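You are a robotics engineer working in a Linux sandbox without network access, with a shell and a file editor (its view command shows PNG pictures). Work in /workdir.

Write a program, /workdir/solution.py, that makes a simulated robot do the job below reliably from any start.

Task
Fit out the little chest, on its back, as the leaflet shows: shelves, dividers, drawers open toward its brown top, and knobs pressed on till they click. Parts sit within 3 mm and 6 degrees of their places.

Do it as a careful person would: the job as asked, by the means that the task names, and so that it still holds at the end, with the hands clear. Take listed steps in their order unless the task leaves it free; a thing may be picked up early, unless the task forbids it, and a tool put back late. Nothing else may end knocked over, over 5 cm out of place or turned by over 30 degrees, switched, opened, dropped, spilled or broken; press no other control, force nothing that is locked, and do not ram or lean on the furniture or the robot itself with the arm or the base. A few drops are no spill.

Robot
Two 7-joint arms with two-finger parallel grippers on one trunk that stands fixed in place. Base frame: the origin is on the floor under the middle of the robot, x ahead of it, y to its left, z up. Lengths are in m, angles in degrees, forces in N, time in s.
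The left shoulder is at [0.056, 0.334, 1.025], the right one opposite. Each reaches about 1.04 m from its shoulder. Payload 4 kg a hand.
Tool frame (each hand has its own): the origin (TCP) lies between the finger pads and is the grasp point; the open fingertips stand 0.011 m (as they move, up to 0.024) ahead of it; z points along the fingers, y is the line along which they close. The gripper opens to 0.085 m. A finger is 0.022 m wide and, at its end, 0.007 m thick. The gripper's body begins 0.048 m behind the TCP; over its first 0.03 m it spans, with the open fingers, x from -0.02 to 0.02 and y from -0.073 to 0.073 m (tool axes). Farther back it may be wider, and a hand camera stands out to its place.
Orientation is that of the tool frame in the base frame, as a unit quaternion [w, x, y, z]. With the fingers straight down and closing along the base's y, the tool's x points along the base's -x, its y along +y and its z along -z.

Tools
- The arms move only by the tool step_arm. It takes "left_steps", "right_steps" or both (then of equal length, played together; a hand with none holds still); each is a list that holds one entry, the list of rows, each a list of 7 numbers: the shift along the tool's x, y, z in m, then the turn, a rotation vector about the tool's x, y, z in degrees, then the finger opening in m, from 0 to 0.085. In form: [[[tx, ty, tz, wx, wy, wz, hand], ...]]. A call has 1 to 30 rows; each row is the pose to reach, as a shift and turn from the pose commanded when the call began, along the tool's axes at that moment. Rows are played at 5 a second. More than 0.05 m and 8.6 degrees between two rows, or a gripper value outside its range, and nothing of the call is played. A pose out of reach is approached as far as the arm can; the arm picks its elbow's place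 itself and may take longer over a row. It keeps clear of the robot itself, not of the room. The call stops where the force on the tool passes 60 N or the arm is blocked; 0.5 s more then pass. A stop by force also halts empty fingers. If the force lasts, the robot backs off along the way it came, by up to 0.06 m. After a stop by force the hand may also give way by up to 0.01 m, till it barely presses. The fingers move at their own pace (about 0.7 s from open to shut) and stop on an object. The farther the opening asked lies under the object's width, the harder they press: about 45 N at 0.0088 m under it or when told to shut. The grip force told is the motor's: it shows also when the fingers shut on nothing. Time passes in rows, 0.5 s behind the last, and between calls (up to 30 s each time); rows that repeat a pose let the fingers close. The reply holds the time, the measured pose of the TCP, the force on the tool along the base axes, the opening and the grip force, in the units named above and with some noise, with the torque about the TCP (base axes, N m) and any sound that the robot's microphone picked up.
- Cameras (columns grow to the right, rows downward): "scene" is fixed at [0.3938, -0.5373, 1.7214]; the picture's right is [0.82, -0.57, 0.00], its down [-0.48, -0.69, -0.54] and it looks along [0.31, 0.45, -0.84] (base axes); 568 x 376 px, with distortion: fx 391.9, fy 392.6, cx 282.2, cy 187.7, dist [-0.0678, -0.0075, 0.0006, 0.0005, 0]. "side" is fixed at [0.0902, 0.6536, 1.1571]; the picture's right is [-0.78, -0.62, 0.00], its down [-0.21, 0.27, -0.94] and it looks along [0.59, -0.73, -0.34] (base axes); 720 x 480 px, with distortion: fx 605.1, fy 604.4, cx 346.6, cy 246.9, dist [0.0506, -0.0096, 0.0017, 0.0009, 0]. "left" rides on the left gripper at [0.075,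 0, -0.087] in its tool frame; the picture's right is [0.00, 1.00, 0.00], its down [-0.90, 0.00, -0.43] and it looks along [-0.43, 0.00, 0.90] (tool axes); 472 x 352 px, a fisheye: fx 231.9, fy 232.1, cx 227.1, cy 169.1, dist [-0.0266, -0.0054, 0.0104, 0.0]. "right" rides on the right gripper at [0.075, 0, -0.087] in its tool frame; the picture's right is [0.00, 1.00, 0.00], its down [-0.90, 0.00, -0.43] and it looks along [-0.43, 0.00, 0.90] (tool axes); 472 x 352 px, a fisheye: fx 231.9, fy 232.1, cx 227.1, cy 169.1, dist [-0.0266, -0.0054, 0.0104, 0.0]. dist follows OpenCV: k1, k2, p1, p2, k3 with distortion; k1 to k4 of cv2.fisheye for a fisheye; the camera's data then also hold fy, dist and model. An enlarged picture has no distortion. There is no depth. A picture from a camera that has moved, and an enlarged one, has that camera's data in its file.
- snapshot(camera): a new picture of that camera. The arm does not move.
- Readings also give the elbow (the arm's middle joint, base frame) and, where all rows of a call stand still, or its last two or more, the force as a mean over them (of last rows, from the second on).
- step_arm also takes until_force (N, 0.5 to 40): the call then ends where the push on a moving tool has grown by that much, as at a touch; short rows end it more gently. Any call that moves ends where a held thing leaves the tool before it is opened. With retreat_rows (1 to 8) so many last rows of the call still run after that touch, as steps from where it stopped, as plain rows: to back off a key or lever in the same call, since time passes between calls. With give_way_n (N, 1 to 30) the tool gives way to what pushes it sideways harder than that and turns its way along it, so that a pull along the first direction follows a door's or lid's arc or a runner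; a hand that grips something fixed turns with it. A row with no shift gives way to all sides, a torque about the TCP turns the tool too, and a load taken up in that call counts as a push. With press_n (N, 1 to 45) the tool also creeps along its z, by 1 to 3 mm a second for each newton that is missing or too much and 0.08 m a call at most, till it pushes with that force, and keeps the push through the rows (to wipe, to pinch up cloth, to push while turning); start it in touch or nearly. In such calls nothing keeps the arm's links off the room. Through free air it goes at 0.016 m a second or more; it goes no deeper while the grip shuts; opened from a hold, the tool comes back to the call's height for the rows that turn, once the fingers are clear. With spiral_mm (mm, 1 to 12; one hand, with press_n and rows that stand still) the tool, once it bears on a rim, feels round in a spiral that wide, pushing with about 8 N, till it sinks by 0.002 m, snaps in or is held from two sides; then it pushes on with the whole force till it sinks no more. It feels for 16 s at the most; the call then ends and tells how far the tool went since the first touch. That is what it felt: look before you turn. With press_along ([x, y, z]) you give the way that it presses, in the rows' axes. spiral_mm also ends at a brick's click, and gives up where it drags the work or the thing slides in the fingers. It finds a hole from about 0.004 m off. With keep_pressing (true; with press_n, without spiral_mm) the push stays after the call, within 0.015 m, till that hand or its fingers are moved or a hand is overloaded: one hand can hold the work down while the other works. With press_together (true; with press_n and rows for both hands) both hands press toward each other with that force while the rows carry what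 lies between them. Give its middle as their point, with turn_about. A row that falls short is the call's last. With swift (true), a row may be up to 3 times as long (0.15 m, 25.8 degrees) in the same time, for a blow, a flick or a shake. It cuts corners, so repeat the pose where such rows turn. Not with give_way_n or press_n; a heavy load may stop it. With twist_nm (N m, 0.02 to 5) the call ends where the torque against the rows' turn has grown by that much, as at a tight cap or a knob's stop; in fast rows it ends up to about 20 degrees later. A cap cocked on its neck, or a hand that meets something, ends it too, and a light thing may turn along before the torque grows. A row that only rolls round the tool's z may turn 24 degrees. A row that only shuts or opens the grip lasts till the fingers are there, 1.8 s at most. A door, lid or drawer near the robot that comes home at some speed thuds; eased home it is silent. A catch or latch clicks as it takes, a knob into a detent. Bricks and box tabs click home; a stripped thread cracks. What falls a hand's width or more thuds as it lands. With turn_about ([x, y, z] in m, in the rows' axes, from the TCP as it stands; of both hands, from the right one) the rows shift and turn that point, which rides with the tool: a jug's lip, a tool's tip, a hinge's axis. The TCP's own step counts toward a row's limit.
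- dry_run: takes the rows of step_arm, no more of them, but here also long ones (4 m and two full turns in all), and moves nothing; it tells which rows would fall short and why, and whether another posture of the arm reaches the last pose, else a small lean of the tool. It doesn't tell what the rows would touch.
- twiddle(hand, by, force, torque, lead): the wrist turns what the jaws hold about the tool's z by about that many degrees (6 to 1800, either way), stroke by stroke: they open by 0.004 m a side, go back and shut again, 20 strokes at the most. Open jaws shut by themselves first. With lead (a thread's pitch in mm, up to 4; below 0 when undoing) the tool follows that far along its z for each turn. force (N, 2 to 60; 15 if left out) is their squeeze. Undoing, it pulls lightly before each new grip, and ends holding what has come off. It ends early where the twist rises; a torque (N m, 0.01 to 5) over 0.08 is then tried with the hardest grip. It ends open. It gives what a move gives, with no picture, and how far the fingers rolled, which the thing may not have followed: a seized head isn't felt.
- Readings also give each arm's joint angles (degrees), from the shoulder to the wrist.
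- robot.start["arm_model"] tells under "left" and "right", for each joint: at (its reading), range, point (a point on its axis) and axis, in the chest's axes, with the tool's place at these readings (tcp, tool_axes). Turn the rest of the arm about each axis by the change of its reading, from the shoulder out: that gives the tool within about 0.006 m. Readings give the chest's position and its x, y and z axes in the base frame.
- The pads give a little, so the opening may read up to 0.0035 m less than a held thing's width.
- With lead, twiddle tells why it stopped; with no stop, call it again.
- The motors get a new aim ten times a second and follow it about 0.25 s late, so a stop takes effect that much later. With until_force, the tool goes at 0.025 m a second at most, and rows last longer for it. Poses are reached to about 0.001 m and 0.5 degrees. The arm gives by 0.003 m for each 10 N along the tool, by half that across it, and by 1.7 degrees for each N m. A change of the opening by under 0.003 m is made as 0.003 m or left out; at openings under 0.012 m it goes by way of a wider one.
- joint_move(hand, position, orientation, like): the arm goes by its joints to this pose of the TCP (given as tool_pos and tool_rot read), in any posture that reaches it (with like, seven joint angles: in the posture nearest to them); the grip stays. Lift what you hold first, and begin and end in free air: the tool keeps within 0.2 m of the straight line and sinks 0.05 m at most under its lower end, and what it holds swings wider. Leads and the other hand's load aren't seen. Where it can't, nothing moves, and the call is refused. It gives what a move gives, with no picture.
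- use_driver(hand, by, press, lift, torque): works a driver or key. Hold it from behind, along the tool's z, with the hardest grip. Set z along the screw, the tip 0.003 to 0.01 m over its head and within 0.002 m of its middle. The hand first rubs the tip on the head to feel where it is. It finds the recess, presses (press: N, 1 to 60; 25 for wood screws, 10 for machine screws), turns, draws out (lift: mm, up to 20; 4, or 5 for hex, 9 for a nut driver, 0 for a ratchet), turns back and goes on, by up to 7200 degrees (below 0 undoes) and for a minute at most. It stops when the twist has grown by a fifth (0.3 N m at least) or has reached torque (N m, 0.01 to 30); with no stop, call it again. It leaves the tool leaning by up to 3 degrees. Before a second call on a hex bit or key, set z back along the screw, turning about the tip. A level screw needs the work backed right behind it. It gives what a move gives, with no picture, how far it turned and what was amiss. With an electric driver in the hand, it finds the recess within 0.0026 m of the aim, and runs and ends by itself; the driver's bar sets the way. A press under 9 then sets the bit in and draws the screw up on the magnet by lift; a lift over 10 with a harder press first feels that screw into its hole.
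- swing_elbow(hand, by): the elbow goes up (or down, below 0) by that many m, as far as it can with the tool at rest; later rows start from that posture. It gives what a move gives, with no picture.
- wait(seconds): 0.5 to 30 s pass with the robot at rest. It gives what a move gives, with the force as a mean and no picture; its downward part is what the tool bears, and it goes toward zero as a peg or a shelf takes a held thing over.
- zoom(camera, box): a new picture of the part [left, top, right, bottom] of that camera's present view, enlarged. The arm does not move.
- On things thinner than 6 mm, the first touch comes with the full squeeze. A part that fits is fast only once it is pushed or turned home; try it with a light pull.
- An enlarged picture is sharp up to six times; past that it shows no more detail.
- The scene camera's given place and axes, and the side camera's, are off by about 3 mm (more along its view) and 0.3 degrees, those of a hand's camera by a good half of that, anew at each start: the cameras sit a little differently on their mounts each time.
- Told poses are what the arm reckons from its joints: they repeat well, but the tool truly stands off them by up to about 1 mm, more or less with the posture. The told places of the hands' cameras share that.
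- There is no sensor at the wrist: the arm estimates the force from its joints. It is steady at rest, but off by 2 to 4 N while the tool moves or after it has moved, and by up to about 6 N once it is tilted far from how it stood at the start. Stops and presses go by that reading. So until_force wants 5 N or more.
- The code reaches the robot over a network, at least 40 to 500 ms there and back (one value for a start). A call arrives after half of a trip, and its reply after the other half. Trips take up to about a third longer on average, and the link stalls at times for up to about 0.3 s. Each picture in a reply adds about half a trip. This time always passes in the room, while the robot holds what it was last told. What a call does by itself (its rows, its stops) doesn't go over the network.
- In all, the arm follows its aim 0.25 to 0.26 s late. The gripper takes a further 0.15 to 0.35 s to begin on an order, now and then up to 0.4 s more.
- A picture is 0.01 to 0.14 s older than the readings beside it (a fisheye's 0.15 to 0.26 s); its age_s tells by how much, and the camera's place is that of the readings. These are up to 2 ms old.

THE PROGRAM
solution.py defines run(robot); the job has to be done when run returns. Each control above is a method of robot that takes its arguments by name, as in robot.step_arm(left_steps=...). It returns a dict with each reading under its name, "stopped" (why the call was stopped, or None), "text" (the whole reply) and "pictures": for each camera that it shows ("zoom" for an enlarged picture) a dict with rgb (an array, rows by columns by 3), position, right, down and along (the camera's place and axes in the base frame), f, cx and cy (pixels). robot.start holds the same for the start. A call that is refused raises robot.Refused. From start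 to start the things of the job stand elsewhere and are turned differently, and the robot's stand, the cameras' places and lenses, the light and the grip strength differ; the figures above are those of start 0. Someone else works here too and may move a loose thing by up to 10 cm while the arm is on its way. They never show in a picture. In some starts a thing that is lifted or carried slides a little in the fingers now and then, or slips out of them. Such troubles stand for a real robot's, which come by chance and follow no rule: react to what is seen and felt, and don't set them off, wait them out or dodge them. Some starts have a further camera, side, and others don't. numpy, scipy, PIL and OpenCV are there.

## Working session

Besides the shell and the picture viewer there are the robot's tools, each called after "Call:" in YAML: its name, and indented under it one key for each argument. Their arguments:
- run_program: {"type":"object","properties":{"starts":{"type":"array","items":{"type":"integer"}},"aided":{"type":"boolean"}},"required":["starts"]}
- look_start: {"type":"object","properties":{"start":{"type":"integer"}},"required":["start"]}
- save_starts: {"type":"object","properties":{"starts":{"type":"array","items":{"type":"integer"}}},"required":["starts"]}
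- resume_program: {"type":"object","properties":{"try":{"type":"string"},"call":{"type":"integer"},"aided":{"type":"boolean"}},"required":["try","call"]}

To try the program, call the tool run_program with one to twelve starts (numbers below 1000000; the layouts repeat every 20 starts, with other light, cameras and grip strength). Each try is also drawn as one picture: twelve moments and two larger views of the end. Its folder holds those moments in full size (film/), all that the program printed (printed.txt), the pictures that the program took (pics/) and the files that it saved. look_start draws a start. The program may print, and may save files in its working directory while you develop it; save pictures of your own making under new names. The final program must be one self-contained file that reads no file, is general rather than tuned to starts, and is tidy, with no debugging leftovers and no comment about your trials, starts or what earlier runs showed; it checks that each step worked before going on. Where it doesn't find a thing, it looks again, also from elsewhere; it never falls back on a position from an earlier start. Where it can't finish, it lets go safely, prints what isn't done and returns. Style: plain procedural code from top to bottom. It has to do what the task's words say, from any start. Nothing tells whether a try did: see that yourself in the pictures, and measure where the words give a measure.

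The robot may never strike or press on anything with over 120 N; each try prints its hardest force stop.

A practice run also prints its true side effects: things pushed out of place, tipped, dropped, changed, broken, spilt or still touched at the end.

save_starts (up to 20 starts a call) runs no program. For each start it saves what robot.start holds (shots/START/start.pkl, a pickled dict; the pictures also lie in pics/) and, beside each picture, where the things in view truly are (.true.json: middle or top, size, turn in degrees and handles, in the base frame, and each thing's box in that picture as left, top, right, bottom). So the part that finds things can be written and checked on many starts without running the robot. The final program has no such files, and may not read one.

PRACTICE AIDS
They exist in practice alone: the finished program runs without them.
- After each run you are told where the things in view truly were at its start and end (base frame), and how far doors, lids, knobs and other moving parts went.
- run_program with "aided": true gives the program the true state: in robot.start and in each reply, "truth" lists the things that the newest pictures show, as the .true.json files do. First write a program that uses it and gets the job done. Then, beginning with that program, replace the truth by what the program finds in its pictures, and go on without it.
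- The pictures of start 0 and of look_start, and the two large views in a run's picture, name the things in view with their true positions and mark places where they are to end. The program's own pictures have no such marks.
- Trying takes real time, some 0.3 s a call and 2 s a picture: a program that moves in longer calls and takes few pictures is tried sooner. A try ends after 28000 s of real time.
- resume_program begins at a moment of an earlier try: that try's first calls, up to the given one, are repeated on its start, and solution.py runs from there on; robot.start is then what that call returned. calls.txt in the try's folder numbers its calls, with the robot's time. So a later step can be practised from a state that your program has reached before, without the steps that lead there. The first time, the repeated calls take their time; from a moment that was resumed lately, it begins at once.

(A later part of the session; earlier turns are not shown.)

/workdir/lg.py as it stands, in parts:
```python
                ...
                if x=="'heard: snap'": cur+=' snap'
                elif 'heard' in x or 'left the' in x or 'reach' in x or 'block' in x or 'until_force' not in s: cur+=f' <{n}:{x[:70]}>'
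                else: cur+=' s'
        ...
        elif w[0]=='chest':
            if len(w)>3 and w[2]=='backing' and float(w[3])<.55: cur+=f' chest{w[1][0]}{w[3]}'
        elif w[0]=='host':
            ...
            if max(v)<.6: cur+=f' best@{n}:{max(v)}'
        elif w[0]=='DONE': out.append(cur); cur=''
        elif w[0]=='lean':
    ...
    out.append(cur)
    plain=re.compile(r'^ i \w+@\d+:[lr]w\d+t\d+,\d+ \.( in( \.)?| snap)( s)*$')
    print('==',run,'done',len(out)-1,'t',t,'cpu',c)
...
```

View /workdir/v/a.png

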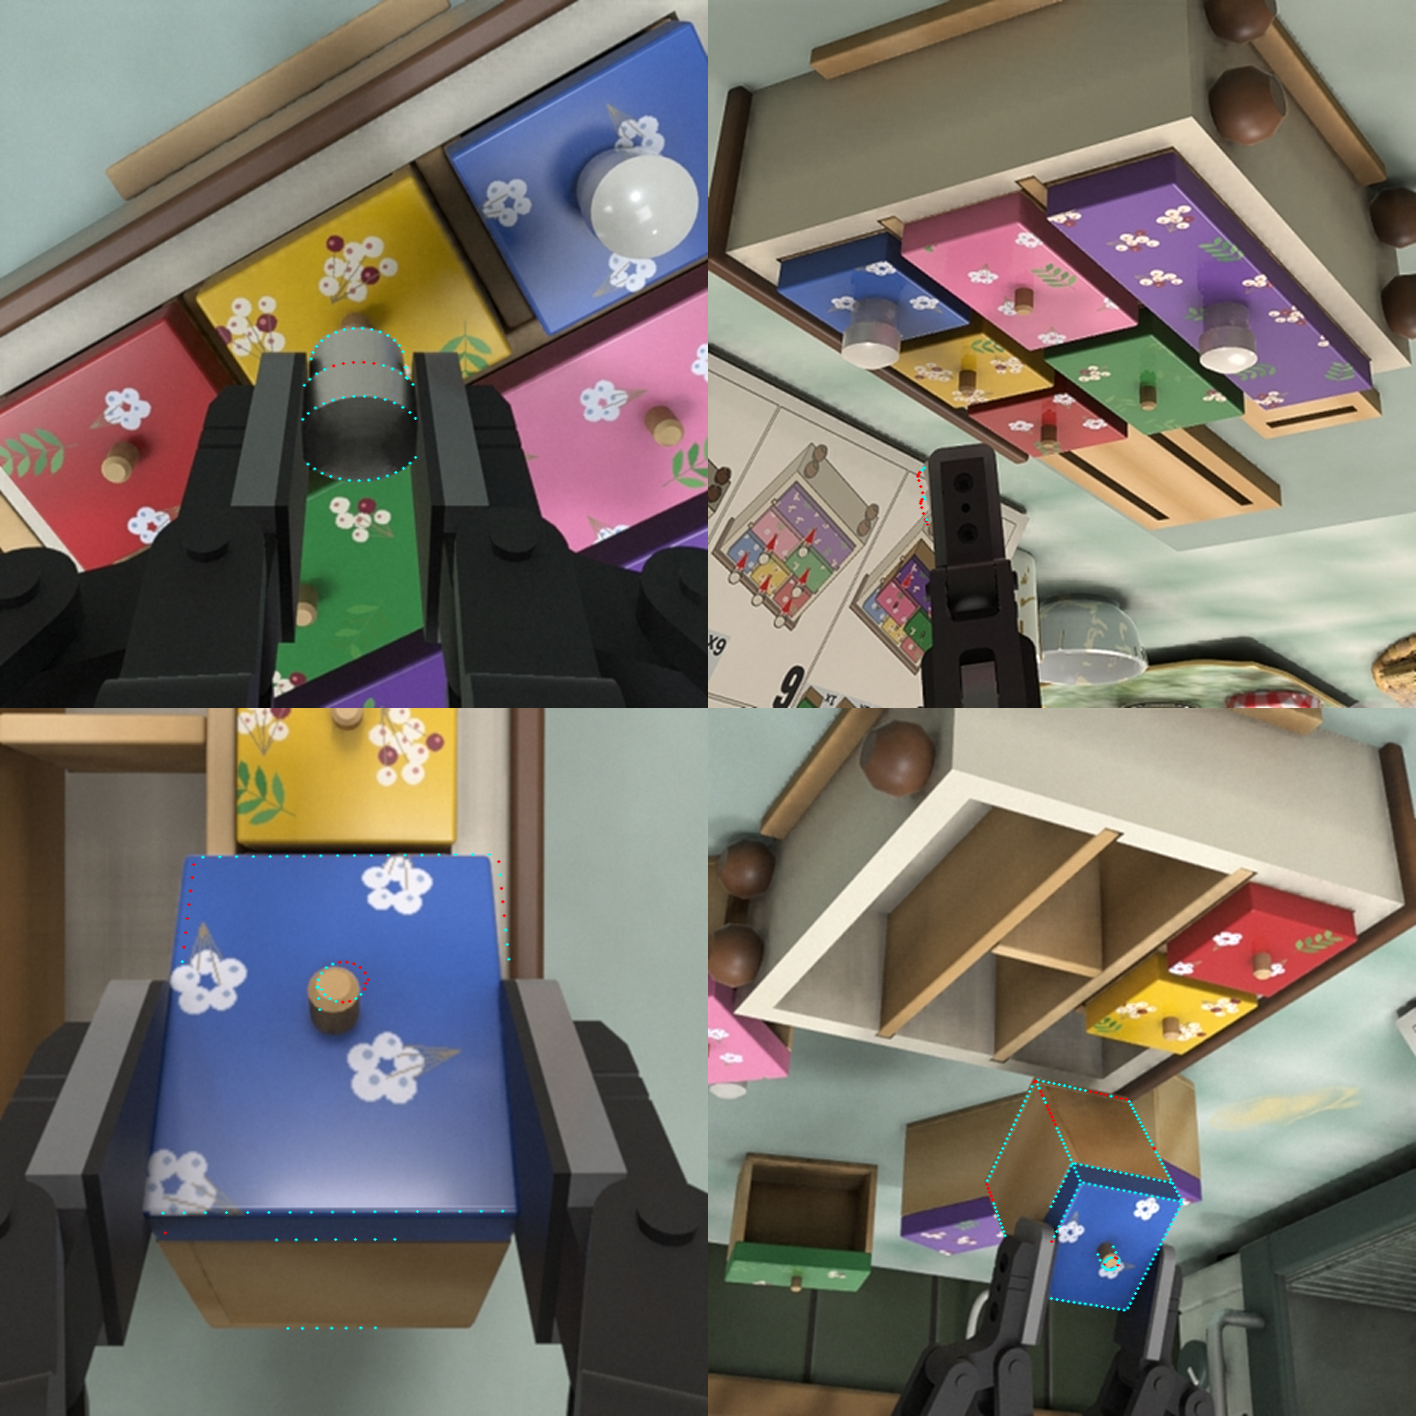

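Call:
run_program:
  starts: [40,41,42,43,44,47,50,51,52,54,55,57]

```text
start 40: the program ran to its end; ended at 2836 s after 1229 calls; force stops 0; side effects: none; picture: runs/011_start40/film.png
truly, at the start (base frame, m): chest shelf middle [0.765, 0.245, 0.794], turned -90.0 degrees; chest shelf middle [0.815, 0.245, 0.794], turned -90.0 degrees; chest divider middle [0.69, 0.235, 0.797], turned -90.0 degrees; chest divider middle [0.69, 0.19, 0.797], turned -90.0 degrees; chest divider middle [0.69, 0.145, 0.797], turned -90.0 degrees; red little drawer middle [0.723, -0.48, 0.794], turned 156.0 degrees; yellow little drawer middle [0.572, 0.156, 0.803], turned -87.0 degrees; blue little drawer middle [0.715, -0.17, 0.803], turned 0.0 degrees; green little drawer middle [0.689, -0.301, 0.803], turned -5.0 degrees; pink little drawer middle [0.62, -0.185, 0.803], turned -90.0 degrees; purple little drawer middle [0.934, -0.196, 0.794], turned -116.0 degrees; drawer knob middle [0.578, -0.333, 0.778], turned -101.0 degrees; drawer knob middle [0.563, -0.267, 0.778], turned -178.0 degrees; drawer knob middle [0.733, 0.299, 0.778], turned 171.0 degrees; drawer knob middle [0.675, 0.367, 0.778], turned 45.0 degrees; drawer knob middle [0.629, 0.342, 0.778], turned 25.0 degrees
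truly, at the end (base frame, m): chest shelf middle [0.655, -0.001, 0.806], turned -90.0 degrees; chest shelf middle [0.705, -0.001, 0.806], turned -90.0 degrees; chest divider middle [0.729, -0.028, 0.803], turned -90.0 degrees; chest divider middle [0.73, 0.028, 0.803], turned -90.0 degrees; chest divider middle [0.68, 0.0, 0.803], turned -90.0 degrees; red little drawer middle [0.729, 0.056, 0.815], turned -90.0 degrees; yellow little drawer middle [0.729, 0.0, 0.815], turned -90.0 degrees; blue little drawer middle [0.729, -0.056, 0.815], turned -90.0 degrees; green little drawer middle [0.68, 0.042, 0.815], turned -90.0 degrees; pink little drawer middle [0.68, -0.042, 0.815], turned -90.0 degrees; purple little drawer middle [0.631, 0.0, 0.815], turned -90.0 degrees; drawer knob middle [0.631, 0.0, 0.851], turned -73.0 degrees; drawer knob middle [0.68, -0.042, 0.851], turned -89.0 degrees; drawer knob middle [0.729, 0.0, 0.851], turned 140.0 degrees; drawer knob middle [0.729, -0.056, 0.851], turned -29.0 degrees; drawer knob middle [0.729, 0.056, 0.851], turned 6.0 degrees
The chest is fitted out.

start 41: the program ran to its end; ended at 1136 s after 618 calls; force stops 0; side effects: none; picture: runs/011_start41/film.png
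truly, at the start (base frame, m): chest shelf middle [0.765, 0.195, 0.794], turned -90.0 degrees; chest shelf middle [0.815, 0.195, 0.794], turned -90.0 degrees; chest divider middle [0.69, 0.185, 0.797], turned -90.0 degrees; chest divider middle [0.69, 0.14, 0.797], turned -90.0 degrees; chest divider middle [0.69, 0.095, 0.797], turned -90.0 degrees; red little drawer middle [0.745, -0.329, 0.803], turned -78.0 degrees; yellow little drawer middle [0.656, 0.346, 0.803], turned 35.0 degrees; blue little drawer middle [0.715, -0.22, 0.803], turned 0.0 degrees; green little drawer middle [0.686, -0.423, 0.803], turned -145.0 degrees; pink little drawer middle [0.62, -0.235, 0.803], turned -90.0 degrees; purple little drawer middle [0.873, -0.268, 0.801], turned 50.0 degrees; drawer knob middle [0.768, -0.424, 0.778], turned 163.0 degrees; drawer knob middle [0.595, -0.366, 0.778], turned -155.0 degrees; drawer knob middle [0.731, 0.343, 0.778], turned -173.0 degrees; drawer knob middle [0.55, 0.196, 0.778], turned -23.0 degrees; drawer knob middle [0.675, 0.228, 0.778], turned -94.0 degrees
truly, at the end (base frame, m): chest shelf middle [0.656, -0.05, 0.806], turned -90.0 degrees; chest shelf middle [0.705, -0.05, 0.806], turned -90.0 degrees; chest divider middle [0.729, -0.078, 0.803], turned -90.0 degrees; chest divider middle [0.729, -0.021, 0.803], turned -90.0 degrees; chest divider middle [0.68, -0.05, 0.803], turned -90.0 degrees; red little drawer middle [0.73, 0.006, 0.815], turned -90.0 degrees; yellow little drawer middle [0.73, -0.05, 0.815], turned -90.0 degrees; blue little drawer middle [0.73, -0.105, 0.815], turned -90.0 degrees; green little drawer middle [0.68, -0.008, 0.815], turned -90.0 degrees; pink little drawer middle [0.681, -0.091, 0.815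], turned -90.0 degrees; purple little drawer middle [0.632, -0.05, 0.815], turned -90.0 degrees; drawer knob middle [0.68, -0.008, 0.851], turned -163.0 degrees; drawer knob middle [0.632, -0.05, 0.851], turned -126.0 degrees; drawer knob middle [0.73, -0.05, 0.851], turned 166.0 degrees; drawer knob middle [0.73, 0.006, 0.851], turned 35.0 degrees; drawer knob middle [0.681, -0.091, 0.851], turned -46.0 degrees
The chest is fitted out.

start 42: the program ran to its end; ended at 1074 s after 549 calls; force stops 0; side effects: none; picture: runs/011_start42/film.png
truly, at the start (base frame, m): chest shelf middle [0.715, 0.295, 0.794], turned -90.0 degrees; chest shelf middle [0.765, 0.295, 0.794], turned -90.0 degrees; chest divider middle [0.64, 0.285, 0.797], turned -90.0 degrees; chest divider middle [0.64, 0.24, 0.797], turned -90.0 degrees; chest divider middle [0.64, 0.195, 0.797], turned -90.0 degrees; red little drawer middle [0.665, -0.21, 0.803], turned 90.0 degrees; yellow little drawer middle [0.59, 0.393, 0.803], turned -49.0 degrees; blue little drawer middle [0.665, -0.12, 0.803], turned 0.0 degrees; green little drawer middle [0.645, -0.316, 0.803], turned 140.0 degrees; pink little drawer middle [0.509, -0.209, 0.803], turned -129.0 degrees; purple little drawer middle [0.828, -0.199, 0.799], turned -82.0 degrees; drawer knob middle [0.731, -0.308, 0.778], turned -12.0 degrees; drawer knob middle [0.598, -0.215, 0.778], turned -56.0 degrees; drawer knob middle [0.486, 0.282, 0.778], turned -146.0 degrees; drawer knob middle [0.501, 0.23, 0.778], turned -19.0 degrees; drawer knob middle [0.48, 0.324, 0.778], turned -44.0 degrees
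truly, at the end (base frame, m): chest shelf middle [0.606, 0.05, 0.806], turned -90.0 degrees; chest shelf middle [0.655, 0.05, 0.806], turned -90.0 degrees; chest divider middle [0.68, 0.022, 0.803], turned -90.0 degrees; chest divider middle [0.68, 0.078, 0.803], turned -90.0 degrees; chest divider middle [0.631, 0.05, 0.803], turned -90.0 degrees; red little drawer middle [0.68, 0.106, 0.815], turned -90.0 degrees; yellow little drawer middle [0.68, 0.05, 0.815], turned -90.0 degrees; blue little drawer middle [0.679, -0.006, 0.815], turned -90.0 degrees; green little drawer middle [0.631, 0.092, 0.815], turned -90.0 degrees; pink little drawer middle [0.631, 0.008, 0.815], turned -90.0 degrees; purple little drawer middle [0.582, 0.05, 0.815], turned -90.0 degrees; drawer knob middle [0.582, 0.05, 0.851], turned 17.0 degrees; drawer knob middle [0.631, 0.008, 0.851], turned -37.0 degrees; drawer knob middle [0.631, 0.092, 0.851], turned -147.0 degrees; drawer knob middle [0.68, 0.106, 0.851], turned -20.0 degrees; drawer knob middle [0.68, 0.05, 0.851], turned -76.0 degrees
The chest is fitted out.

start 43: the program ran to its end; ended at 1010 s after 547 calls; force stops 0; side effects: none; picture: runs/011_start43/film.png
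truly, at the start (base frame, m): chest shelf middle [0.665, 0.195, 0.794], turned -90.0 degrees; chest shelf middle [0.715, 0.195, 0.794], turned -90.0 degrees; chest divider middle [0.59, 0.185, 0.797], turned -90.0 degrees; chest divider middle [0.59, 0.14, 0.797], turned -90.0 degrees; chest divider middle [0.59, 0.095, 0.797], turned -90.0 degrees; red little drawer middle [0.463, -0.432, 0.803], turned 100.0 degrees; yellow little drawer middle [0.441, 0.179, 0.803], turned -84.0 degrees; blue little drawer middle [0.615, -0.22, 0.803], turned 0.0 degrees; green little drawer middle [0.646, -0.465, 0.803], turned 12.0 degrees; pink little drawer middle [0.52, -0.235, 0.803], turned -90.0 degrees; purple little drawer middle [0.72, -0.306, 0.803], turned -116.0 degrees; drawer knob middle [0.553, -0.329, 0.778], turned -15.0 degrees; drawer knob middle [0.466, -0.331, 0.778], turned -113.0 degrees; drawer knob middle [0.463, 0.105, 0.778], turned 3.0 degrees; drawer knob middle [0.629, 0.248, 0.778], turned 64.0 degrees; drawer knob middle [0.622, 0.291, 0.778], turned -13.0 degrees
truly, at the end (base frame, m): chest shelf middle [0.556, -0.05, 0.806], turned -90.0 degrees; chest shelf middle [0.605, -0.05, 0.806], turned -90.0 degrees; chest divider middle [0.629, -0.078, 0.803], turned -90.0 degrees; chest divider middle [0.629, -0.022, 0.803], turned -90.0 degrees; chest divider middle [0.58, -0.05, 0.803], turned -90.0 degrees; red little drawer middle [0.629, 0.006, 0.815], turned -90.0 degrees; yellow little drawer middle [0.63, -0.049, 0.815], turned -90.0 degrees; blue little drawer middle [0.629, -0.106, 0.815], turned -90.0 degrees; green little drawer middle [0.58, -0.008, 0.815], turned -90.0 degrees; pink little drawer middle [0.581, -0.092, 0.815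], turned -90.0 degrees; purple little drawer middle [0.532, -0.05, 0.815], turned -90.0 degrees; drawer knob middle [0.58, -0.008, 0.851], turned 16.0 degrees; drawer knob middle [0.532, -0.05, 0.851], turned -80.0 degrees; drawer knob middle [0.629, -0.106, 0.851], turned -40.0 degrees; drawer knob middle [0.581, -0.092, 0.851], turned 15.0 degrees; drawer knob middle [0.63, -0.049, 0.851], turned -23.0 degrees
The chest is fitted out.

start 44: the program ran to its end; ended at 831 s after 520 calls; force stops 0; side effects: none; picture: runs/011_start44/film.png
truly, at the start (base frame, m): chest shelf middle [0.765, 0.245, 0.794], turned -90.0 degrees; chest shelf middle [0.815, 0.245, 0.794], turned -90.0 degrees; chest divider middle [0.69, 0.235, 0.797], turned -90.0 degrees; chest divider middle [0.69, 0.19, 0.797], turned -90.0 degrees; chest divider middle [0.69, 0.145, 0.797], turned -90.0 degrees; red little drawer middle [0.711, -0.462, 0.794], turned -103.0 degrees; yellow little drawer middle [0.748, 0.373, 0.803], turned -148.0 degrees; blue little drawer middle [0.715, -0.17, 0.803], turned 0.0 degrees; green little drawer middle [0.793, -0.292, 0.803], turned -46.0 degrees; pink little drawer middle [0.62, -0.185, 0.803], turned -90.0 degrees; purple little drawer middle [0.866, -0.146, 0.802], turned 180.0 degrees; drawer knob middle [0.75, -0.377, 0.778], turned -30.0 degrees; drawer knob middle [0.619, -0.391, 0.778], turned 151.0 degrees; drawer knob middle [0.682, 0.373, 0.778], turned -165.0 degrees; drawer knob middle [0.63, 0.296, 0.778], turned -167.0 degrees; drawer knob middle [0.529, 0.272, 0.778], turned 12.0 degrees
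truly, at the end (base frame, m): chest shelf middle [0.656, 0.0, 0.806], turned -90.0 degrees; chest shelf middle [0.705, 0.0, 0.806], turned -90.0 degrees; chest divider middle [0.729, -0.028, 0.803], turned -90.0 degrees; chest divider middle [0.73, 0.028, 0.803], turned -90.0 degrees; chest divider middle [0.68, 0.0, 0.803], turned -90.0 degrees; red little drawer middle [0.73, 0.056, 0.815], turned -90.0 degrees; yellow little drawer middle [0.729, 0.001, 0.815], turned -90.0 degrees; blue little drawer middle [0.73, -0.056, 0.815], turned -90.0 degrees; green little drawer middle [0.681, 0.042, 0.815], turned -90.0 degrees; pink little drawer middle [0.681, -0.041, 0.815], turned -90.0 degrees; purple little drawer middle [0.631, -0.001, 0.815], turned -90.0 degrees; drawer knob middle [0.681, -0.041, 0.851], turned 2.0 degrees; drawer knob middle [0.631, -0.001, 0.851], turned -180.0 degrees; drawer knob middle [0.73, -0.056, 0.851], turned 119.0 degrees; drawer knob middle [0.73, 0.056, 0.851], turned 156.0 degrees; drawer knob middle [0.681, 0.042, 0.851], turned -23.0 degrees
The chest is fitted out.

start 47: the program ran to its end; ended at 1336 s after 659 calls; force stops 0; side effects: none; picture: runs/011_start47/film.png
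truly, at the start (base frame, m): chest shelf middle [0.765, 0.345, 0.794], turned -90.0 degrees; chest shelf middle [0.815, 0.345, 0.794], turned -90.0 degrees; chest divider middle [0.69, 0.335, 0.797], turned -90.0 degrees; chest divider middle [0.69, 0.29, 0.797], turned -90.0 degrees; chest divider middle [0.69, 0.245, 0.797], turned -90.0 degrees; red little drawer middle [0.541, -0.209, 0.803], turned 32.0 degrees; yellow little drawer middle [0.615, 0.469, 0.803], turned 91.0 degrees; blue little drawer middle [0.715, -0.07, 0.803], turned 0.0 degrees; green little drawer middle [0.697, -0.328, 0.802], turned -49.0 degrees; pink little drawer middle [0.62, -0.085, 0.803], turned -90.0 degrees; purple little drawer middle [0.915, -0.055, 0.799], turned -175.0 degrees; drawer knob middle [0.602, -0.205, 0.778], turned 147.0 degrees; drawer knob middle [0.616, -0.311, 0.778], turned 124.0 degrees; drawer knob middle [0.809, 0.226, 0.778], turned -32.0 degrees; drawer knob middle [0.56, 0.46, 0.778], turned 28.0 degrees; drawer knob middle [0.576, 0.335, 0.778], turned 8.0 degrees
truly, at the end (base frame, m): chest shelf middle [0.655, 0.1, 0.806], turned 90.0 degrees; chest shelf middle [0.705, 0.1, 0.806], turned 90.0 degrees; chest divider middle [0.729, 0.072, 0.803], turned -90.0 degrees; chest divider middle [0.729, 0.128, 0.803], turned -90.0 degrees; chest divider middle [0.68, 0.1, 0.803], turned -90.0 degrees; red little drawer middle [0.729, 0.156, 0.815], turned -90.0 degrees; yellow little drawer middle [0.729, 0.101, 0.815], turned -90.0 degrees; blue little drawer middle [0.73, 0.044, 0.815], turned -90.0 degrees; green little drawer middle [0.681, 0.142, 0.815], turned -90.0 degrees; pink little drawer middle [0.681, 0.058, 0.815], turned -90.0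 degrees; purple little drawer middle [0.632, 0.099, 0.815], turned -90.0 degrees; drawer knob middle [0.681, 0.058, 0.851], turned -166.0 degrees; drawer knob middle [0.632, 0.099, 0.851], turned 131.0 degrees; drawer knob middle [0.73, 0.044, 0.851], turned -2.0 degrees; drawer knob middle [0.729, 0.101, 0.851], turned 59.0 degrees; drawer knob middle [0.729, 0.156, 0.851], turned 51.0 degrees
The chest is fitted out.

start 50: the program ran to its end; ended at 1027 s after 608 calls; force stops 0; side effects: none; picture: runs/011_start50/film.png
truly, at the start (base frame, m): chest shelf middle [0.715, 0.295, 0.794], turned -90.0 degrees; chest shelf middle [0.765, 0.295, 0.794], turned -90.0 degrees; chest divider middle [0.64, 0.285, 0.797], turned -90.0 degrees; chest divider middle [0.64, 0.24, 0.797], turned -90.0 degrees; chest divider middle [0.64, 0.195, 0.797], turned -90.0 degrees; red little drawer middle [0.693, -0.426, 0.781], turned 37.0 degrees; yellow little drawer middle [0.524, 0.427, 0.803], turned 8.0 degrees; blue little drawer middle [0.672, -0.211, 0.803], turned -146.0 degrees; green little drawer middle [0.665, -0.3, 0.803], turned 0.0 degrees; pink little drawer middle [0.57, -0.135, 0.803], turned -90.0 degrees; purple little drawer middle [0.821, -0.165, 0.801], turned 19.0 degrees; drawer knob middle [0.51, -0.218, 0.778], turned -22.0 degrees; drawer knob middle [0.537, -0.363, 0.778], turned -1.0 degrees; drawer knob middle [0.496, 0.312, 0.778], turned 106.0 degrees; drawer knob middle [0.658, 0.437, 0.778], turned -171.0 degrees; drawer knob middle [0.475, 0.201, 0.778], turned 140.0 degrees
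truly, at the end (base frame, m): chest shelf middle [0.606, 0.05, 0.806], turned -90.0 degrees; chest shelf middle [0.655, 0.05, 0.806], turned -90.0 degrees; chest divider middle [0.679, 0.023, 0.803], turned -90.0 degrees; chest divider middle [0.679, 0.079, 0.803], turned -90.0 degrees; chest divider middle [0.63, 0.05, 0.803], turned -90.0 degrees; red little drawer middle [0.68, 0.106, 0.815], turned -90.0 degrees; yellow little drawer middle [0.679, 0.05, 0.815], turned -91.0 degrees; blue little drawer middle [0.68, -0.005, 0.815], turned -90.0 degrees; green little drawer middle [0.631, 0.091, 0.815], turned -90.0 degrees; pink little drawer middle [0.631, 0.008, 0.815], turned -90.0 degrees; purple little drawer middle [0.582, 0.051, 0.815], turned -90.0 degrees; drawer knob middle [0.582, 0.051, 0.851], turned -5.0 degrees; drawer knob middle [0.631, 0.008, 0.851], turned 31.0 degrees; drawer knob middle [0.631, 0.091, 0.851], turned 76.0 degrees; drawer knob middle [0.68, -0.005, 0.851], turned 146.0 degrees; drawer knob middle [0.68, 0.106, 0.851], turned 147.0 degrees
The chest is fitted out.

start 51: the program ran to its end; ended at 1520 s after 583 calls; force stops 0; side effects: none; picture: runs/011_start51/film.png
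truly, at the start (base frame, m): chest shelf middle [0.765, 0.295, 0.794], turned -90.0 degrees; chest shelf middle [0.815, 0.295, 0.794], turned -90.0 degrees; chest divider middle [0.69, 0.285, 0.797], turned -90.0 degrees; chest divider middle [0.69, 0.24, 0.797], turned -90.0 degrees; chest divider middle [0.69, 0.195, 0.797], turned -90.0 degrees; red little drawer middle [0.623, -0.389, 0.8], turned 103.0 degrees; yellow little drawer middle [0.538, 0.194, 0.803], turned -131.0 degrees; blue little drawer middle [0.715, -0.12, 0.803], turned 0.0 degrees; green little drawer middle [0.594, -0.266, 0.803], turned -114.0 degrees; pink little drawer middle [0.719, -0.207, 0.803], turned 100.0 degrees; purple little drawer middle [0.857, -0.142, 0.802], turned 156.0 degrees; drawer knob middle [0.791, -0.319, 0.778], turned -89.0 degrees; drawer knob middle [0.839, -0.303, 0.778], turned 53.0 degrees; drawer knob middle [0.621, 0.298, 0.778], turned -59.0 degrees; drawer knob middle [0.534, 0.421, 0.778], turned -15.0 degrees; drawer knob middle [0.72, 0.343, 0.778], turned 36.0 degrees
truly, at the end (base frame, m): chest shelf middle [0.655, 0.05, 0.806], turned -90.0 degrees; chest shelf middle [0.705, 0.05, 0.806], turned -90.0 degrees; chest divider middle [0.728, 0.282, 0.802], turned -91.0 degrees; chest divider middle [0.73, 0.078, 0.803], turned -90.0 degrees; chest divider middle [0.68, 0.049, 0.803], turned -90.0 degrees; red little drawer middle [0.623, -0.389, 0.8], turned 102.0 degrees; yellow little drawer middle [0.538, 0.194, 0.803], turned -131.0 degrees; blue little drawer middle [0.715, -0.12, 0.803], turned 0.0 degrees; green little drawer middle [0.594, -0.266, 0.803], turned -114.0 degrees; pink little drawer middle [0.719, -0.207, 0.803],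 turned 100.0 degrees; purple little drawer middle [0.857, -0.142, 0.802], turned 156.0 degrees; drawer knob middle [0.791, -0.319, 0.778], turned -89.0 degrees; drawer knob middle [0.839, -0.303, 0.778], turned 53.0 degrees; drawer knob middle [0.621, 0.298, 0.778], turned -59.0 degrees; drawer knob middle [0.534, 0.421, 0.778], turned -15.0 degrees; drawer knob middle [0.72, 0.343, 0.778], turned 36.0 degrees
Not done: divider, red, yellow, blue, green, pink, purple, knob, knob, knob, knob, knob, knob

start 52: the program ran to its end; ended at 1365 s after 599 calls; force stops 0; side effects: none; picture: runs/011_start52/film.png
truly, at the start (base frame, m): chest shelf middle [0.715, 0.245, 0.794], turned -90.0 degrees; chest shelf middle [0.765, 0.245, 0.794], turned -90.0 degrees; chest divider middle [0.64, 0.235, 0.797], turned -90.0 degrees; chest divider middle [0.64, 0.19, 0.797], turned -90.0 degrees; chest divider middle [0.64, 0.145, 0.797], turned -90.0 degrees; red little drawer middle [0.495, -0.264, 0.803], turned -155.0 degrees; yellow little drawer middle [0.593, 0.389, 0.803], turned 37.0 degrees; blue little drawer middle [0.483, -0.349, 0.803], turned -49.0 degrees; green little drawer middle [0.582, -0.392, 0.803], turned 44.0 degrees; pink little drawer middle [0.57, -0.185, 0.803], turned -90.0 degrees; purple little drawer middle [0.779, -0.197, 0.803], turned -64.0 degrees; drawer knob middle [0.699, -0.431, 0.769], turned 8.0 degrees; drawer knob middle [0.767, -0.339, 0.778], turned -176.0 degrees; drawer knob middle [0.486, 0.218, 0.778], turned -161.0 degrees; drawer knob middle [0.49, 0.363, 0.778], turned -40.0 degrees; drawer knob middle [0.591, 0.335, 0.778], turned 87.0 degrees
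truly, at the end (base frame, m): chest shelf middle [0.606, 0.0, 0.806], turned -90.0 degrees; chest shelf middle [0.655, 0.0, 0.806], turned -90.0 degrees; chest divider middle [0.68, -0.028, 0.803], turned -90.0 degrees; chest divider middle [0.679, 0.028, 0.803], turned -90.0 degrees; chest divider middle [0.63, 0.0, 0.803], turned -90.0 degrees; red little drawer middle [0.68, 0.056, 0.815], turned -90.0 degrees; yellow little drawer middle [0.68, 0.001, 0.815], turned -90.0 degrees; blue little drawer middle [0.68, -0.056, 0.815], turned -90.0 degrees; green little drawer middle [0.631, 0.042, 0.815], turned -90.0 degrees; pink little drawer middle [0.631, -0.042, 0.815], turned -90.0 degrees; purple little drawer middle [0.581, 0.001, 0.815], turned -90.0 degrees; drawer knob middle [0.68, -0.056, 0.851], turned -49.0 degrees; drawer knob middle [0.68, 0.001, 0.851], turned -145.0 degrees; drawer knob middle [0.631, 0.042, 0.851], turned -173.0 degrees; drawer knob middle [0.68, 0.056, 0.851], turned -69.0 degrees; drawer knob middle [0.631, -0.042, 0.851], turned 53.0 degrees
solution.py:1900: UserWarning: Gimbal lock detected. Setting third angle to zero since it is not possible to uniquely determine all angles.
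  log_job(part, job)  #DBG
The chest is fitted out.

start 54: the program ran to its end; ended at 1086 s after 550 calls; force stops 0; side effects: none; picture: runs/011_start54/film.png
truly, at the start (base frame, m): chest shelf middle [0.715, 0.345, 0.794], turned -90.0 degrees; chest shelf middle [0.765, 0.345, 0.794], turned -90.0 degrees; chest divider middle [0.64, 0.335, 0.797], turned -90.0 degrees; chest divider middle [0.64, 0.29, 0.797], turned -90.0 degrees; chest divider middle [0.64, 0.245, 0.797], turned -90.0 degrees; red little drawer middle [0.518, -0.216, 0.803], turned 165.0 degrees; yellow little drawer middle [0.653, 0.482, 0.803], turned -87.0 degrees; blue little drawer middle [0.665, -0.07, 0.803], turned 0.0 degrees; green little drawer middle [0.599, -0.302, 0.803], turned -57.0 degrees; pink little drawer middle [0.57, -0.085, 0.803], turned -90.0 degrees; purple little drawer middle [0.841, -0.103, 0.794], turned 90.0 degrees; drawer knob middle [0.556, -0.378, 0.769], turned -111.0 degrees; drawer knob middle [0.737, -0.198, 0.778], turned -81.0 degrees; drawer knob middle [0.492, 0.287, 0.778], turned -40.0 degrees; drawer knob middle [0.633, 0.362, 0.778], turned 102.0 degrees; drawer knob middle [0.51, 0.489, 0.778], turned -60.0 degrees
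truly, at the end (base frame, m): chest shelf middle [0.606, 0.1, 0.806], turned 90.0 degrees; chest shelf middle [0.655, 0.1, 0.806], turned 90.0 degrees; chest divider middle [0.68, 0.072, 0.803], turned -90.0 degrees; chest divider middle [0.63, 0.1, 0.803], turned -90.0 degrees; chest divider middle [0.68, 0.128, 0.803], turned -90.0 degrees; red little drawer middle [0.679, 0.156, 0.815], turned -90.0 degrees; yellow little drawer middle [0.68, 0.101, 0.815], turned -90.0 degrees; blue little drawer middle [0.679, 0.044, 0.815], turned -90.0 degrees; green little drawer middle [0.63, 0.143, 0.815], turned -90.0 degrees; pink little drawer middle [0.631, 0.059, 0.815], turned -90.0 degrees; purple little drawer middle [0.582, 0.1, 0.815], turned -90.0 degrees; drawer knob middle [0.582, 0.1, 0.851], turned -66.0 degrees; drawer knob middle [0.631, 0.059, 0.851], turned -64.0 degrees; drawer knob middle [0.63, 0.143, 0.851], turned -38.0 degrees; drawer knob middle [0.679, 0.044, 0.851], turned -19.0 degrees; drawer knob middle [0.68, 0.101, 0.851], turned -89.0 degrees
The chest is fitted out.

start 55: the program ran to its end; ended at 2600 s after 1102 calls; force stops 0; side effects: none; picture: runs/011_start55/film.png
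truly, at the start (base frame, m): chest shelf middle [0.715, 0.195, 0.794], turned -90.0 degrees; chest shelf middle [0.765, 0.195, 0.794], turned -90.0 degrees; chest divider middle [0.64, 0.185, 0.797], turned -90.0 degrees; chest divider middle [0.64, 0.14, 0.797], turned -90.0 degrees; chest divider middle [0.64, 0.095, 0.797], turned -90.0 degrees; red little drawer middle [0.756, -0.427, 0.803], turned 51.0 degrees; yellow little drawer middle [0.658, 0.332, 0.803], turned 0.0 degrees; blue little drawer middle [0.665, -0.22, 0.803], turned 0.0 degrees; green little drawer middle [0.632, -0.336, 0.803], turned -166.0 degrees; pink little drawer middle [0.57, -0.235, 0.803], turned -90.0 degrees; purple little drawer middle [0.853, -0.25, 0.799], turned -139.0 degrees; drawer knob middle [0.512, -0.409, 0.778], turned -109.0 degrees; drawer knob middle [0.563, -0.484, 0.769], turned -53.0 degrees; drawer knob middle [0.514, 0.211, 0.778], turned 166.0 degrees; drawer knob middle [0.684, 0.269, 0.778], turned -40.0 degrees; drawer knob middle [0.692, 0.085, 0.778], turned 118.0 degrees
truly, at the end (base frame, m): chest shelf middle [0.606, -0.051, 0.806], turned -90.0 degrees; chest shelf middle [0.655, -0.05, 0.806], turned -90.0 degrees; chest divider middle [0.679, -0.078, 0.803], turned -90.0 degrees; chest divider middle [0.679, -0.022, 0.803], turned -90.0 degrees; chest divider middle [0.63, -0.05, 0.803], turned -90.0 degrees; red little drawer middle [0.68, 0.005, 0.815], turned -90.0 degrees; yellow little drawer middle [0.679, -0.05, 0.815], turned -90.0 degrees; blue little drawer middle [0.679, -0.106, 0.815], turned -90.0 degrees; green little drawer middle [0.63, -0.008, 0.815], turned -90.0 degrees; pink little drawer middle [0.631, -0.091,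 0.815], turned -90.0 degrees; purple little drawer middle [0.58, -0.051, 0.815], turned -90.0 degrees; drawer knob middle [0.58, -0.051, 0.851], turned -64.0 degrees; drawer knob middle [0.63, -0.008, 0.851], turned 66.0 degrees; drawer knob middle [0.631, -0.091, 0.851], turned 87.0 degrees; drawer knob middle [0.679, -0.106, 0.851], turned -64.0 degrees; drawer knob middle [0.679, -0.05, 0.851], turned -152.0 degrees
The chest is fitted out.

start 57: the program ran to its end; ended at 2037 s after 885 calls; force stops 0; side effects: none; picture: runs/011_start57/film.png
truly, at the start (base frame, m): chest shelf middle [0.715, 0.145, 0.794], turned -90.0 degrees; chest shelf middle [0.765, 0.145, 0.794], turned -90.0 degrees; chest divider middle [0.64, 0.135, 0.797], turned -90.0 degrees; chest divider middle [0.64, 0.09, 0.797], turned -90.0 degrees; chest divider middle [0.64, 0.045, 0.797], turned -90.0 degrees; red little drawer middle [0.515, -0.378, 0.803], turned -175.0 degrees; yellow little drawer middle [0.563, 0.101, 0.803], turned 67.0 degrees; blue little drawer middle [0.665, -0.27, 0.803], turned 0.0 degrees; green little drawer middle [0.672, -0.5, 0.803], turned -30.0 degrees; pink little drawer middle [0.57, -0.285, 0.803], turned -90.0 degrees; purple little drawer middle [0.781, -0.322, 0.803], turned -99.0 degrees; drawer knob middle [0.661, -0.423, 0.778], turned 180.0 degrees; drawer knob middle [0.74, -0.432, 0.778], turned 38.0 degrees; drawer knob middle [0.525, 0.258, 0.778], turned 169.0 degrees; drawer knob middle [0.589, 0.248, 0.778], turned -61.0 degrees; drawer knob middle [0.515, 0.039, 0.778], turned 12.0 degrees
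truly, at the end (base frame, m): chest shelf middle [0.605, -0.1, 0.806], turned -90.0 degrees; chest shelf middle [0.655, -0.1, 0.806], turned -90.0 degrees; chest divider middle [0.679, -0.071, 0.803], turned -90.0 degrees; chest divider middle [0.63, -0.1, 0.803], turned -90.0 degrees; chest divider middle [0.68, -0.127, 0.803], turned -90.0 degrees; red little drawer middle [0.679, -0.044, 0.815], turned -90.0 degrees; yellow little drawer middle [0.679, -0.099, 0.815], turned -90.0 degrees; blue little drawer middle [0.68, -0.155, 0.815], turned -90.0 degrees; green little drawer middle [0.631, -0.057, 0.815], turned -90.0 degrees; pink little drawer middle [0.631, -0.142, 0.815], turned -90.0 degrees; purple little drawer middle [0.581, -0.099, 0.815], turned -90.0 degrees; drawer knob middle [0.68, -0.155, 0.851], turned -170.0 degrees; drawer knob middle [0.631, -0.142, 0.851], turned 51.0 degrees; drawer knob middle [0.679, -0.044, 0.851], turned 93.0 degrees; drawer knob middle [0.679, -0.099, 0.851], turned -15.0 degrees; drawer knob middle [0.631, -0.057, 0.851], turned 57.0 degrees
The chest is fitted out.
```

```bash
cd /workdir && cp -r src src_v10 && W=1100 python3 lg.py 011_start51 011_start40 011_start55
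```

```text
== 011_start51 done 4 t 1519.6 cpu 791.2
    no-knob i she@38:lw6t8,8 . in
    i div@146:lw6t16,16 <156:'stopped in row 2 (left hand): the held thing left the tool; the comma> LOST divider [0.69  0.286 0.801]@156 hunt 0.100 [0.69, 0.286, 0.801] True divider [688.1 262.7 783.9] [-89.@167 chestl0.00 chestl0.00 chestl0.00 hunt 0.015 [0.688, 0.263, 0.784] True divider None [(0.34, 1.16), (0.3@176 hunt 0.200 [0.69, 0.286, 0.801] True divider [688.3 223.3 782.9] [85.8@185 chestl0.00 chestl0.00 chestl0.00 hunt 0.015 [0.688, 0.223, 0.783] True divider [687.8 263.7 782.8] [-89@194 div@194:rw42t45,45>> chestl0.00 chestl0.00 chestl0.00 hunt 0.015 [0.688, 0.264, 0.783] True divider None [(0.28, 1.0), (0.29@217 hunt 0.100 [0.688, 0.264, 0.783] True divider [687.7 218.8 786.2] [-79@226 chestl0.00 chestl0.00 chestl0.16 hunt 0.015 [0.688, 0.219, 0.786] True divider None [(0.33, 1.11), (0.3@235 hunt 0.200 [0.688, 0.264, 0.783] True divider [687.6 219.2 786.2] [-82@244 chestl0.00 chestl0.00 chestl0.00 hunt 0.015 [0.688, 0.219, 0.786] True divider None [(0.3, 1.16), (0.4,@253 hunt 0.100 [0.688, 0.264, 0.783] True divider [688.2 218.3 783.4] [88.@262 chestl0.00 chestl0.00 chestl0
== 011_start40 done 17 t 2835.5 cpu 968.5
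    i div@90:lw6t8,8 . in ...
    i div@120:lw6t16,16 hold@133 0.72 (-0.16 0.28 -3.85 | 0.15 -0.15 1.05) . in .
    i red@178:rw42t0,0>> i red@198:rw48t25,25 . in
    i yel@231:rw48t16,16 lean9.1/1.0 . in
    i i i-None@284 hunt 0.100 [0.713, -0.17, 0.799] False blue [ 713.5 -170.5  799.2] [-0@293 i-None@296 hunt 0.200 [0.713, -0.17, 0.799] False blue [ 713.6 -170.4  799.1] [-0@305 i i i-None@315 hunt 0.100 [0.713, -0.17, 0.799] False blue [ 713.5 -170.4  799.3] [ 0@324 i i i-None@333 i-None@348 hunt 0.100 [0.714, -0.171, 0.799] False blue [ 713.5 -170.4  799.3] [ @357 i i i-None@367 hunt 0.200 [0.714, -0.171, 0.799] False blue [ 713.6 -170.4  799.1] [-@378 i-None@381 hunt 0.100 [0.714, -0.171, 0.799] False blue [ 713.5 -170.5  799.3] [-@390 i i i-None@400 i i i-None@421 hunt 0.100 [0.714, -0.171, 0.8] False blue [ 713.5 -170.5  799.2] [-0.@430 i i i-None@439 hunt 0.200 [0.714, -0.171, 0.8] False blue [ 713.6 -170.3  799. ] [-0.@454 i-None@457 hunt 0.100 [0.714, -0.171, 0.8] False blue [ 713.5 -170.4  799.2] [-0.@466 i-None@469 i i i-None@490 hunt 0.100 [0.714, -0.171, 0.8] False blue [ 713.5 -170.4  799.2] [-0.@501 i-None@504 hunt 0.200 [0.714, -0.171, 0.8] False blue [ 713.6 -170.4  799.1] [-0.@513 i i i-None@522 hunt 0.100 [0.714, -0.171, 0.8] False blue [ 713.5 -170.4  799.3] [ 0.@53
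    i pur@1041:rw6t35,35>> i pur@1061:rw42t1,0 . in
    i kno@1132:lw18t8,8 take0.58 . snap
    i kno@1204:lw18t16,16 .. snap
== 011_start55 done 17 t 2599.7 cpu 872.3
    i red@176:rw42t8,8>> i red@196:rw48t8,8 hold@214 0.77 (-0.38 1.24 -3.33 | 4.79 -0.31 0.16) i red@227:rw48t8,8 . in
    i yel@257:lw42t16,16 lean1.4/1.0 . in
    i i i-None@311 hunt 0.100 [0.665, -0.22, 0.799] False blue [ 665.5 -220.2  799.5] [-0@322 i-None@325 hunt 0.200 [0.665, -0.22, 0.799] False blue [ 665.5 -220.2  799.5] [-0@334 i i i-None@343 hunt 0.100 [0.665, -0.22, 0.799] False blue [ 665.4 -220.2  799.4] [-0@352 i-None@355 i-None@370 hunt 0.100 [0.666, -0.221, 0.8] False blue [ 665.4 -220.2  799.5] [-0.@381 i-None@384 hunt 0.200 [0.666, -0.221, 0.8] False blue [ 665.4 -220.3  799.6] [-0.@393 i-None@396 hunt 0.100 [0.666, -0.221, 0.8] False blue [ 665.5 -220.3  799.5] [-0.@405 i i i-None@414 i-None@429 hunt 0.100 [0.666, -0.221, 0.8] False blue [ 665.4 -220.3  799.4] [-0.@438 i i i-None@447 hunt 0.200 [0.666, -0.221, 0.8] False blue [ 665.5 -220.2  799.4] [-0.@456 i-None@459 hunt 0.100 [0.666, -0.221, 0.8] False blue [ 665.5 -220.2  799.5] [-0.@470 i-None@473 i-None@488 hunt 0.100 [0.666, -0.221, 0.799] False blue [ 665.5 -220.2  799.5] [-@499 i-None@502 hunt 0.200 [0.666, -0.221, 0.799] False blue [ 665.5 -220.2  799.5] [-@511 i i i-None@520 hunt 0.100 [0.666, -0.221, 0.799] False blue [ 665.4 -220.2  799.5] [-@529 i-None@532 i-N
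    i pur@911:rw42t22,25 <921:'stopped in row 4 (right hand): the held thing left the tool; the comm> LOST purple [ 0.856 -0.25   0.801]@921 hunt 0.100 [0.856, -0.25, 0.801] False purple [ 870.4 -256.   791.3] [@932 i pur@935:rw42t25,25 hold@948 0.85 (0.96 0.91 -2.63 | -0.05 -2.69 -0.09) . in
```

```bash
cd /workdir && python3 - <<'E'
s=open('lg.py').read()
s=s.replace("        elif w[0]=='DONE'","        elif w[0]=='hunt': cur+=f' H{w[1].rstrip(\"0\")}@{n}'+('-' if 'None' in w else 'A' if 'True' in w else '')\n        elif w[0]=='LOST': cur+=f' LOST@{n}'\n        elif w[0]=='DONE'")
s=s.replace("if len(w)>3 and w[2]=='backing' and float(w[3])<.55:","if len(w)>3 and w[2]=='backing' and .01<float(w[3])<.5:")
s=s.replace("                elif 'heard' in x or 'left the' in x","                elif 'left the' in x: cur+=' <slip>'\n                elif 'heard' in x")
s=s.replace(r"t\d+,\d+ \.( in",r"t\d+,\d+( lean[\d./]+)* \.( in")
open('lg.py','w').write(s)
E
W=420 python3 lg.py 011_start4[1-7] 011_start4{1,2,3,4,7} 011_start5{0,2,4,7} 2>&1 | tail -n +1 | head -0; W=420 python3 lg.py 011_start4{1,2,3,4,7} 011_start5{0,2,4,7}; sed -n '/^\[27[0-9]/,/^\[298/p' runs/011_start40/log.txt | grep -v ' \. [lr] ' | cut -c1-230 | head -24
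```

```text
== 011_start41 done 17 t 1135.9 cpu 388.6
    no-yellow i she@40:lw6t16,16 . in
    i div@92:lw6t16,16 . hold@109 0.58 (0.24 -0.06 -0.13 | 0.03 -0.12 0.02) in .
    H0.13@229- i yel@246:lw48t25,25 . in
    i i i-None@288 H0.1@297 i-None@300 H0.2@309 i-None@312 H0.1@321 i i i blu@330:rw48t8,8 . in
    i gre@359:rw42t8,8 . chestr0.49 in
    i pur@419:rw42t31,35>> REFUSED it found no way there; nothing moved@428 hold@432 0.73 (2.80 0.08 1.37 | 0.01 -0.49 0.11) i pur@440:rw42t0,0 . in
    i kno@466:rw18t0,0 ..... snap
    i kno@518:rw18t8,8 hold@535 0.67 (-1.98 1.60 -0.27 | 0.08 1.97 -0.00) . snap
    i kno@570:lw18t16,16 chestl0.47 . snap
== 011_start42 done 17 t 1073.4 cpu 263.7
    i red@176:rw42t25,25 ........... in
    i pur@359:rw6t25,35>> i pur@379:rw42t0,0 . in
    i kno@405:rw18t0,0 .... snap
    i kno@456:lw18t0,0 take0.59 . snap
    i kno@479:lw18t0,0 take0.57 . snap
== 011_start43 done 17 t 1010.3 cpu 275.3
    i red@178:rw42t0,0 hold@196 0.72 (-3.16 -0.53 -1.07 | 0.04 0.32 0.04) . in
    i i i blu@251:rw42t3,0>> s H0.015@268 blu@268:rw42t0,0 . in
    i kno@394:rw18t8,8 . <409:'heard: snap', "stopped in row 10 (right hand): the force on the tool >
    i kno@442:lw18t0,0 take0.49 i kno@450:lw18t0,0 hold@463 0.71 (0.51 0.02 -0.88 | 0.00 1.54 -0.00) . snap
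    i kno@496:lw18t8,8 take0.58 . snap
    i kno@519:rw18t0,0 hold@536 0.77 (1.58 -1.81 -1.27 | -0.20 2.12 0.00) . snap
== 011_start44 done 17 t 830.8 cpu 221.5
    i kno@411:lw18t0,0 ....... snap
    i kno@489:lw18t16,16 ........ snap
== 011_start47 done 17 t 1335.9 cpu 353.9
    i red@173:rw48t35,35 hold@192 0.85 (0.82 1.21 -3.71 | -0.27 0.59 0.06) . in
    i yel@204:lw42t16,16 lean4.3/1.0 hold@237 0.73 (-1.03 -0.32 -13.99 | 0.08 0.58 0.06) . in <slip> LOST@243 H0.1@254A chestl0.43 H0.015@265A yel@265:lw6t24,25>> chestl0.49 H0.015@284A yel@284:lw6t25,25>> chestl0.46 chestl0.38 H0.015@303A
    i i i-None@316 H0.1@325 i i i-None@334 H0.2@349 i blu@352:rw48t15,16 lean9.3/1.0 . in
    i gre@396:rw42t12,0>> i gre@416:rw76t25,25 . in
    i kno@566:lw18t0,0 hold@579 0.79 (-0.16 -0.09 -0.13 | -0.01 1.52 -0.00) . snap
    i kno@612:lw18t8,8 take0.57 . snap
    i kno@635:lw18t16,16 hold@648 0.82 (-3.22 0.09 0.12 | -0.15 1.87 -0.00) . snap
== 011_start50 done 17 t 1026.7 cpu 293.3
    i red@176:rw48t16,16>> take0.17 i i red@187:rw48t16,16>> i red@211:lw48t65,25>> i red@231:lw48t0,0 . in
    i-None@260 H0.1@269 i yel@272:lw42t0,0 . in
    i pur@421:rw42t20,25>> i pur@441:rw42t0,0 . in
    i kno@515:lw18t0,0 take0.57 . snap
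    i kno@561:lw18t0,0 . <576:'heard: snap', "stopped in row 10 (left hand): the force on the tool c>
== 011_start52 done 17 t 1364.6 cpu 282.7
    no-yellow i she@38:lw6t0,0 . in
    i kno@373:rw18t16,16>> s i kno@393:rw18t8,8 . snap
    i kno@421:lw18t0,0 hold@434 0.75 (0.43 -0.07 -0.56 | -0.00 1.60 -0.00) . snap
    i-None@515 H0.1@524 i-None@527 H0.2@538 i-None@541 H0.1@550 i kno@553:rw18t55,35>> take0.56 hold@565 0.77 (-6.11 1.41 0.63 | 0.09 -1.72 0.00) s i kno@573:rw18t0,0 . snap
== 011_start54 done 17 t 1085.5 cpu 254.7
    no-knob i she@38:lw6t0,0 . in
    i div@146:lw6t9,8 i div@159:lw6t8,8 . in .
    i pur@349:rw6t25,25>> hold@361 0.85 (-0.51 1.21 0.10 | 2.17 0.02 0.06) i pur@369:rw42t0,0 . in
    i kno@466:lw18t0,0 take0.58 . snap
== 011_start57 done 17 t 2037.0 cpu 638.7
    i i i red@185:rw48t8,8 . in
    i-None@255 H0.1@266 i-None@269 H0.2@278 i i i-None@287 H0.1@296 i-None@299 i-None@314 H0.1@325 i-None@328 H0.2@339 i-None@342 H0.1@351 i-None@354 i-None@369 H0.1@378 i-None@381 H0.2@392 i-None@395 H0.1@406 i-None@409 i-None@424 H0.1@435 i-None@438 H0.2@447 i i i-None@456 H0.1@465 i-None@468 i-None@483 H0.1@494 i-None@497 H0.2@508 i-None@511 H0.1@520 i-None@523 i-None@538 H0.1@547 i-None@550 H0.2@561 i-None@564 H0.1@
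    i pin@689:rw42t0,0 hold@705 0.78 (-0.51 -1.02 -3.08 | 0.24 1.44 -0.11) . in
[273  514.2 c214.7]    . view 72 right f492
[273  514.2 c214.7]    chest right backing 0.95 (-0.05 0.04 -0.09 | 0.00 0.00 0.02)
[274  514.2 c214.8]    . view 73 left f982
[274  514.2 c214.8]    chest left backing 0.94 (-0.07 -0.24 0.09 | 0.02 0.03 0.03)
[274  514.2 c215.3]    best yellow [0.83 0.6  0.49 0.45 0.4  0.42 0.33]
[274  514.2 c215.3]    seated? yellow (-0.37 -0.03 0.04 | 0.12 -0.34 0.11)
[274  514.2 c215.3] DONE yellow
[278  521.1 c215.5]    . view 74 right f688
[278  521.1 c219.9] inspect blue [ 706.8 -157.5  781.9] [-1.   3.2 89.4] [(0.32, 0.18), (0.27, 0.14), (0.31, 0.23), (0.58, 0.53), (0.59, 0.52), (0.59, 0.58)]
[281  531.9 c220.1]    . view 75 right f653
[281  531.9 c222.1] inspect blue [ 712.8 -170.   800.5] [-0.   0.1 -0. ] [(0.45, 0.43), (0.6, 0.52), (0.41, 0.32), (0.45, 0.21), (0.33, 0.4), (0.42, 0.24)]
[284  539.9 c222.2]    . view 76 right f684
[284  539.9 c226.6] inspect blue None [(0.31, 0.18), (0.23, 0.13), (0.28, 0.13), (0.47, 0.22), (0.46, 0.22), (0.35, 0.06)]
[287  549.6 c226.9]    . view 77 right f394
[287  549.6 c226.9]    chest right backing 0.96 (-0.14 -0.09 -0.10 | 0.00 0.00 0.02)
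[290  555.0 c227.2]    . view 78 right f388
[290  555.0 c227.3]    chest right backing 0.97 (-0.08 -0.07 0.02 | 0.00 -0.00 0.04)
[293  560.3 c227.6]    . view 79 right f394
[293  560.3 c227.7]    chest right backing 0.97 (-0.00 -0.01 -0.03 | 0.00 -0.00 0.00)
[293  560.3 c238.2] hunt 0.100 [0.713, -0.17, 0.799] False blue [ 713.5 -170.5  799.2] [-0.1  0.2  0.1] [(0.76, 0.98), (0.57, 0.68), (0.86, 0.98), (0.41, 0.66), (0.45, 0.63), (0.44, 0.72)]
[296  574.7 c238.4]    . view 80 right f682
[296  574.7 c242.6] inspect blue None [(0.31, 0.16), (0.22, 0.11), (0.29, 0.24), (0.48, -0.11), (0.31, 0.17), (0.48, -0.11)]
```

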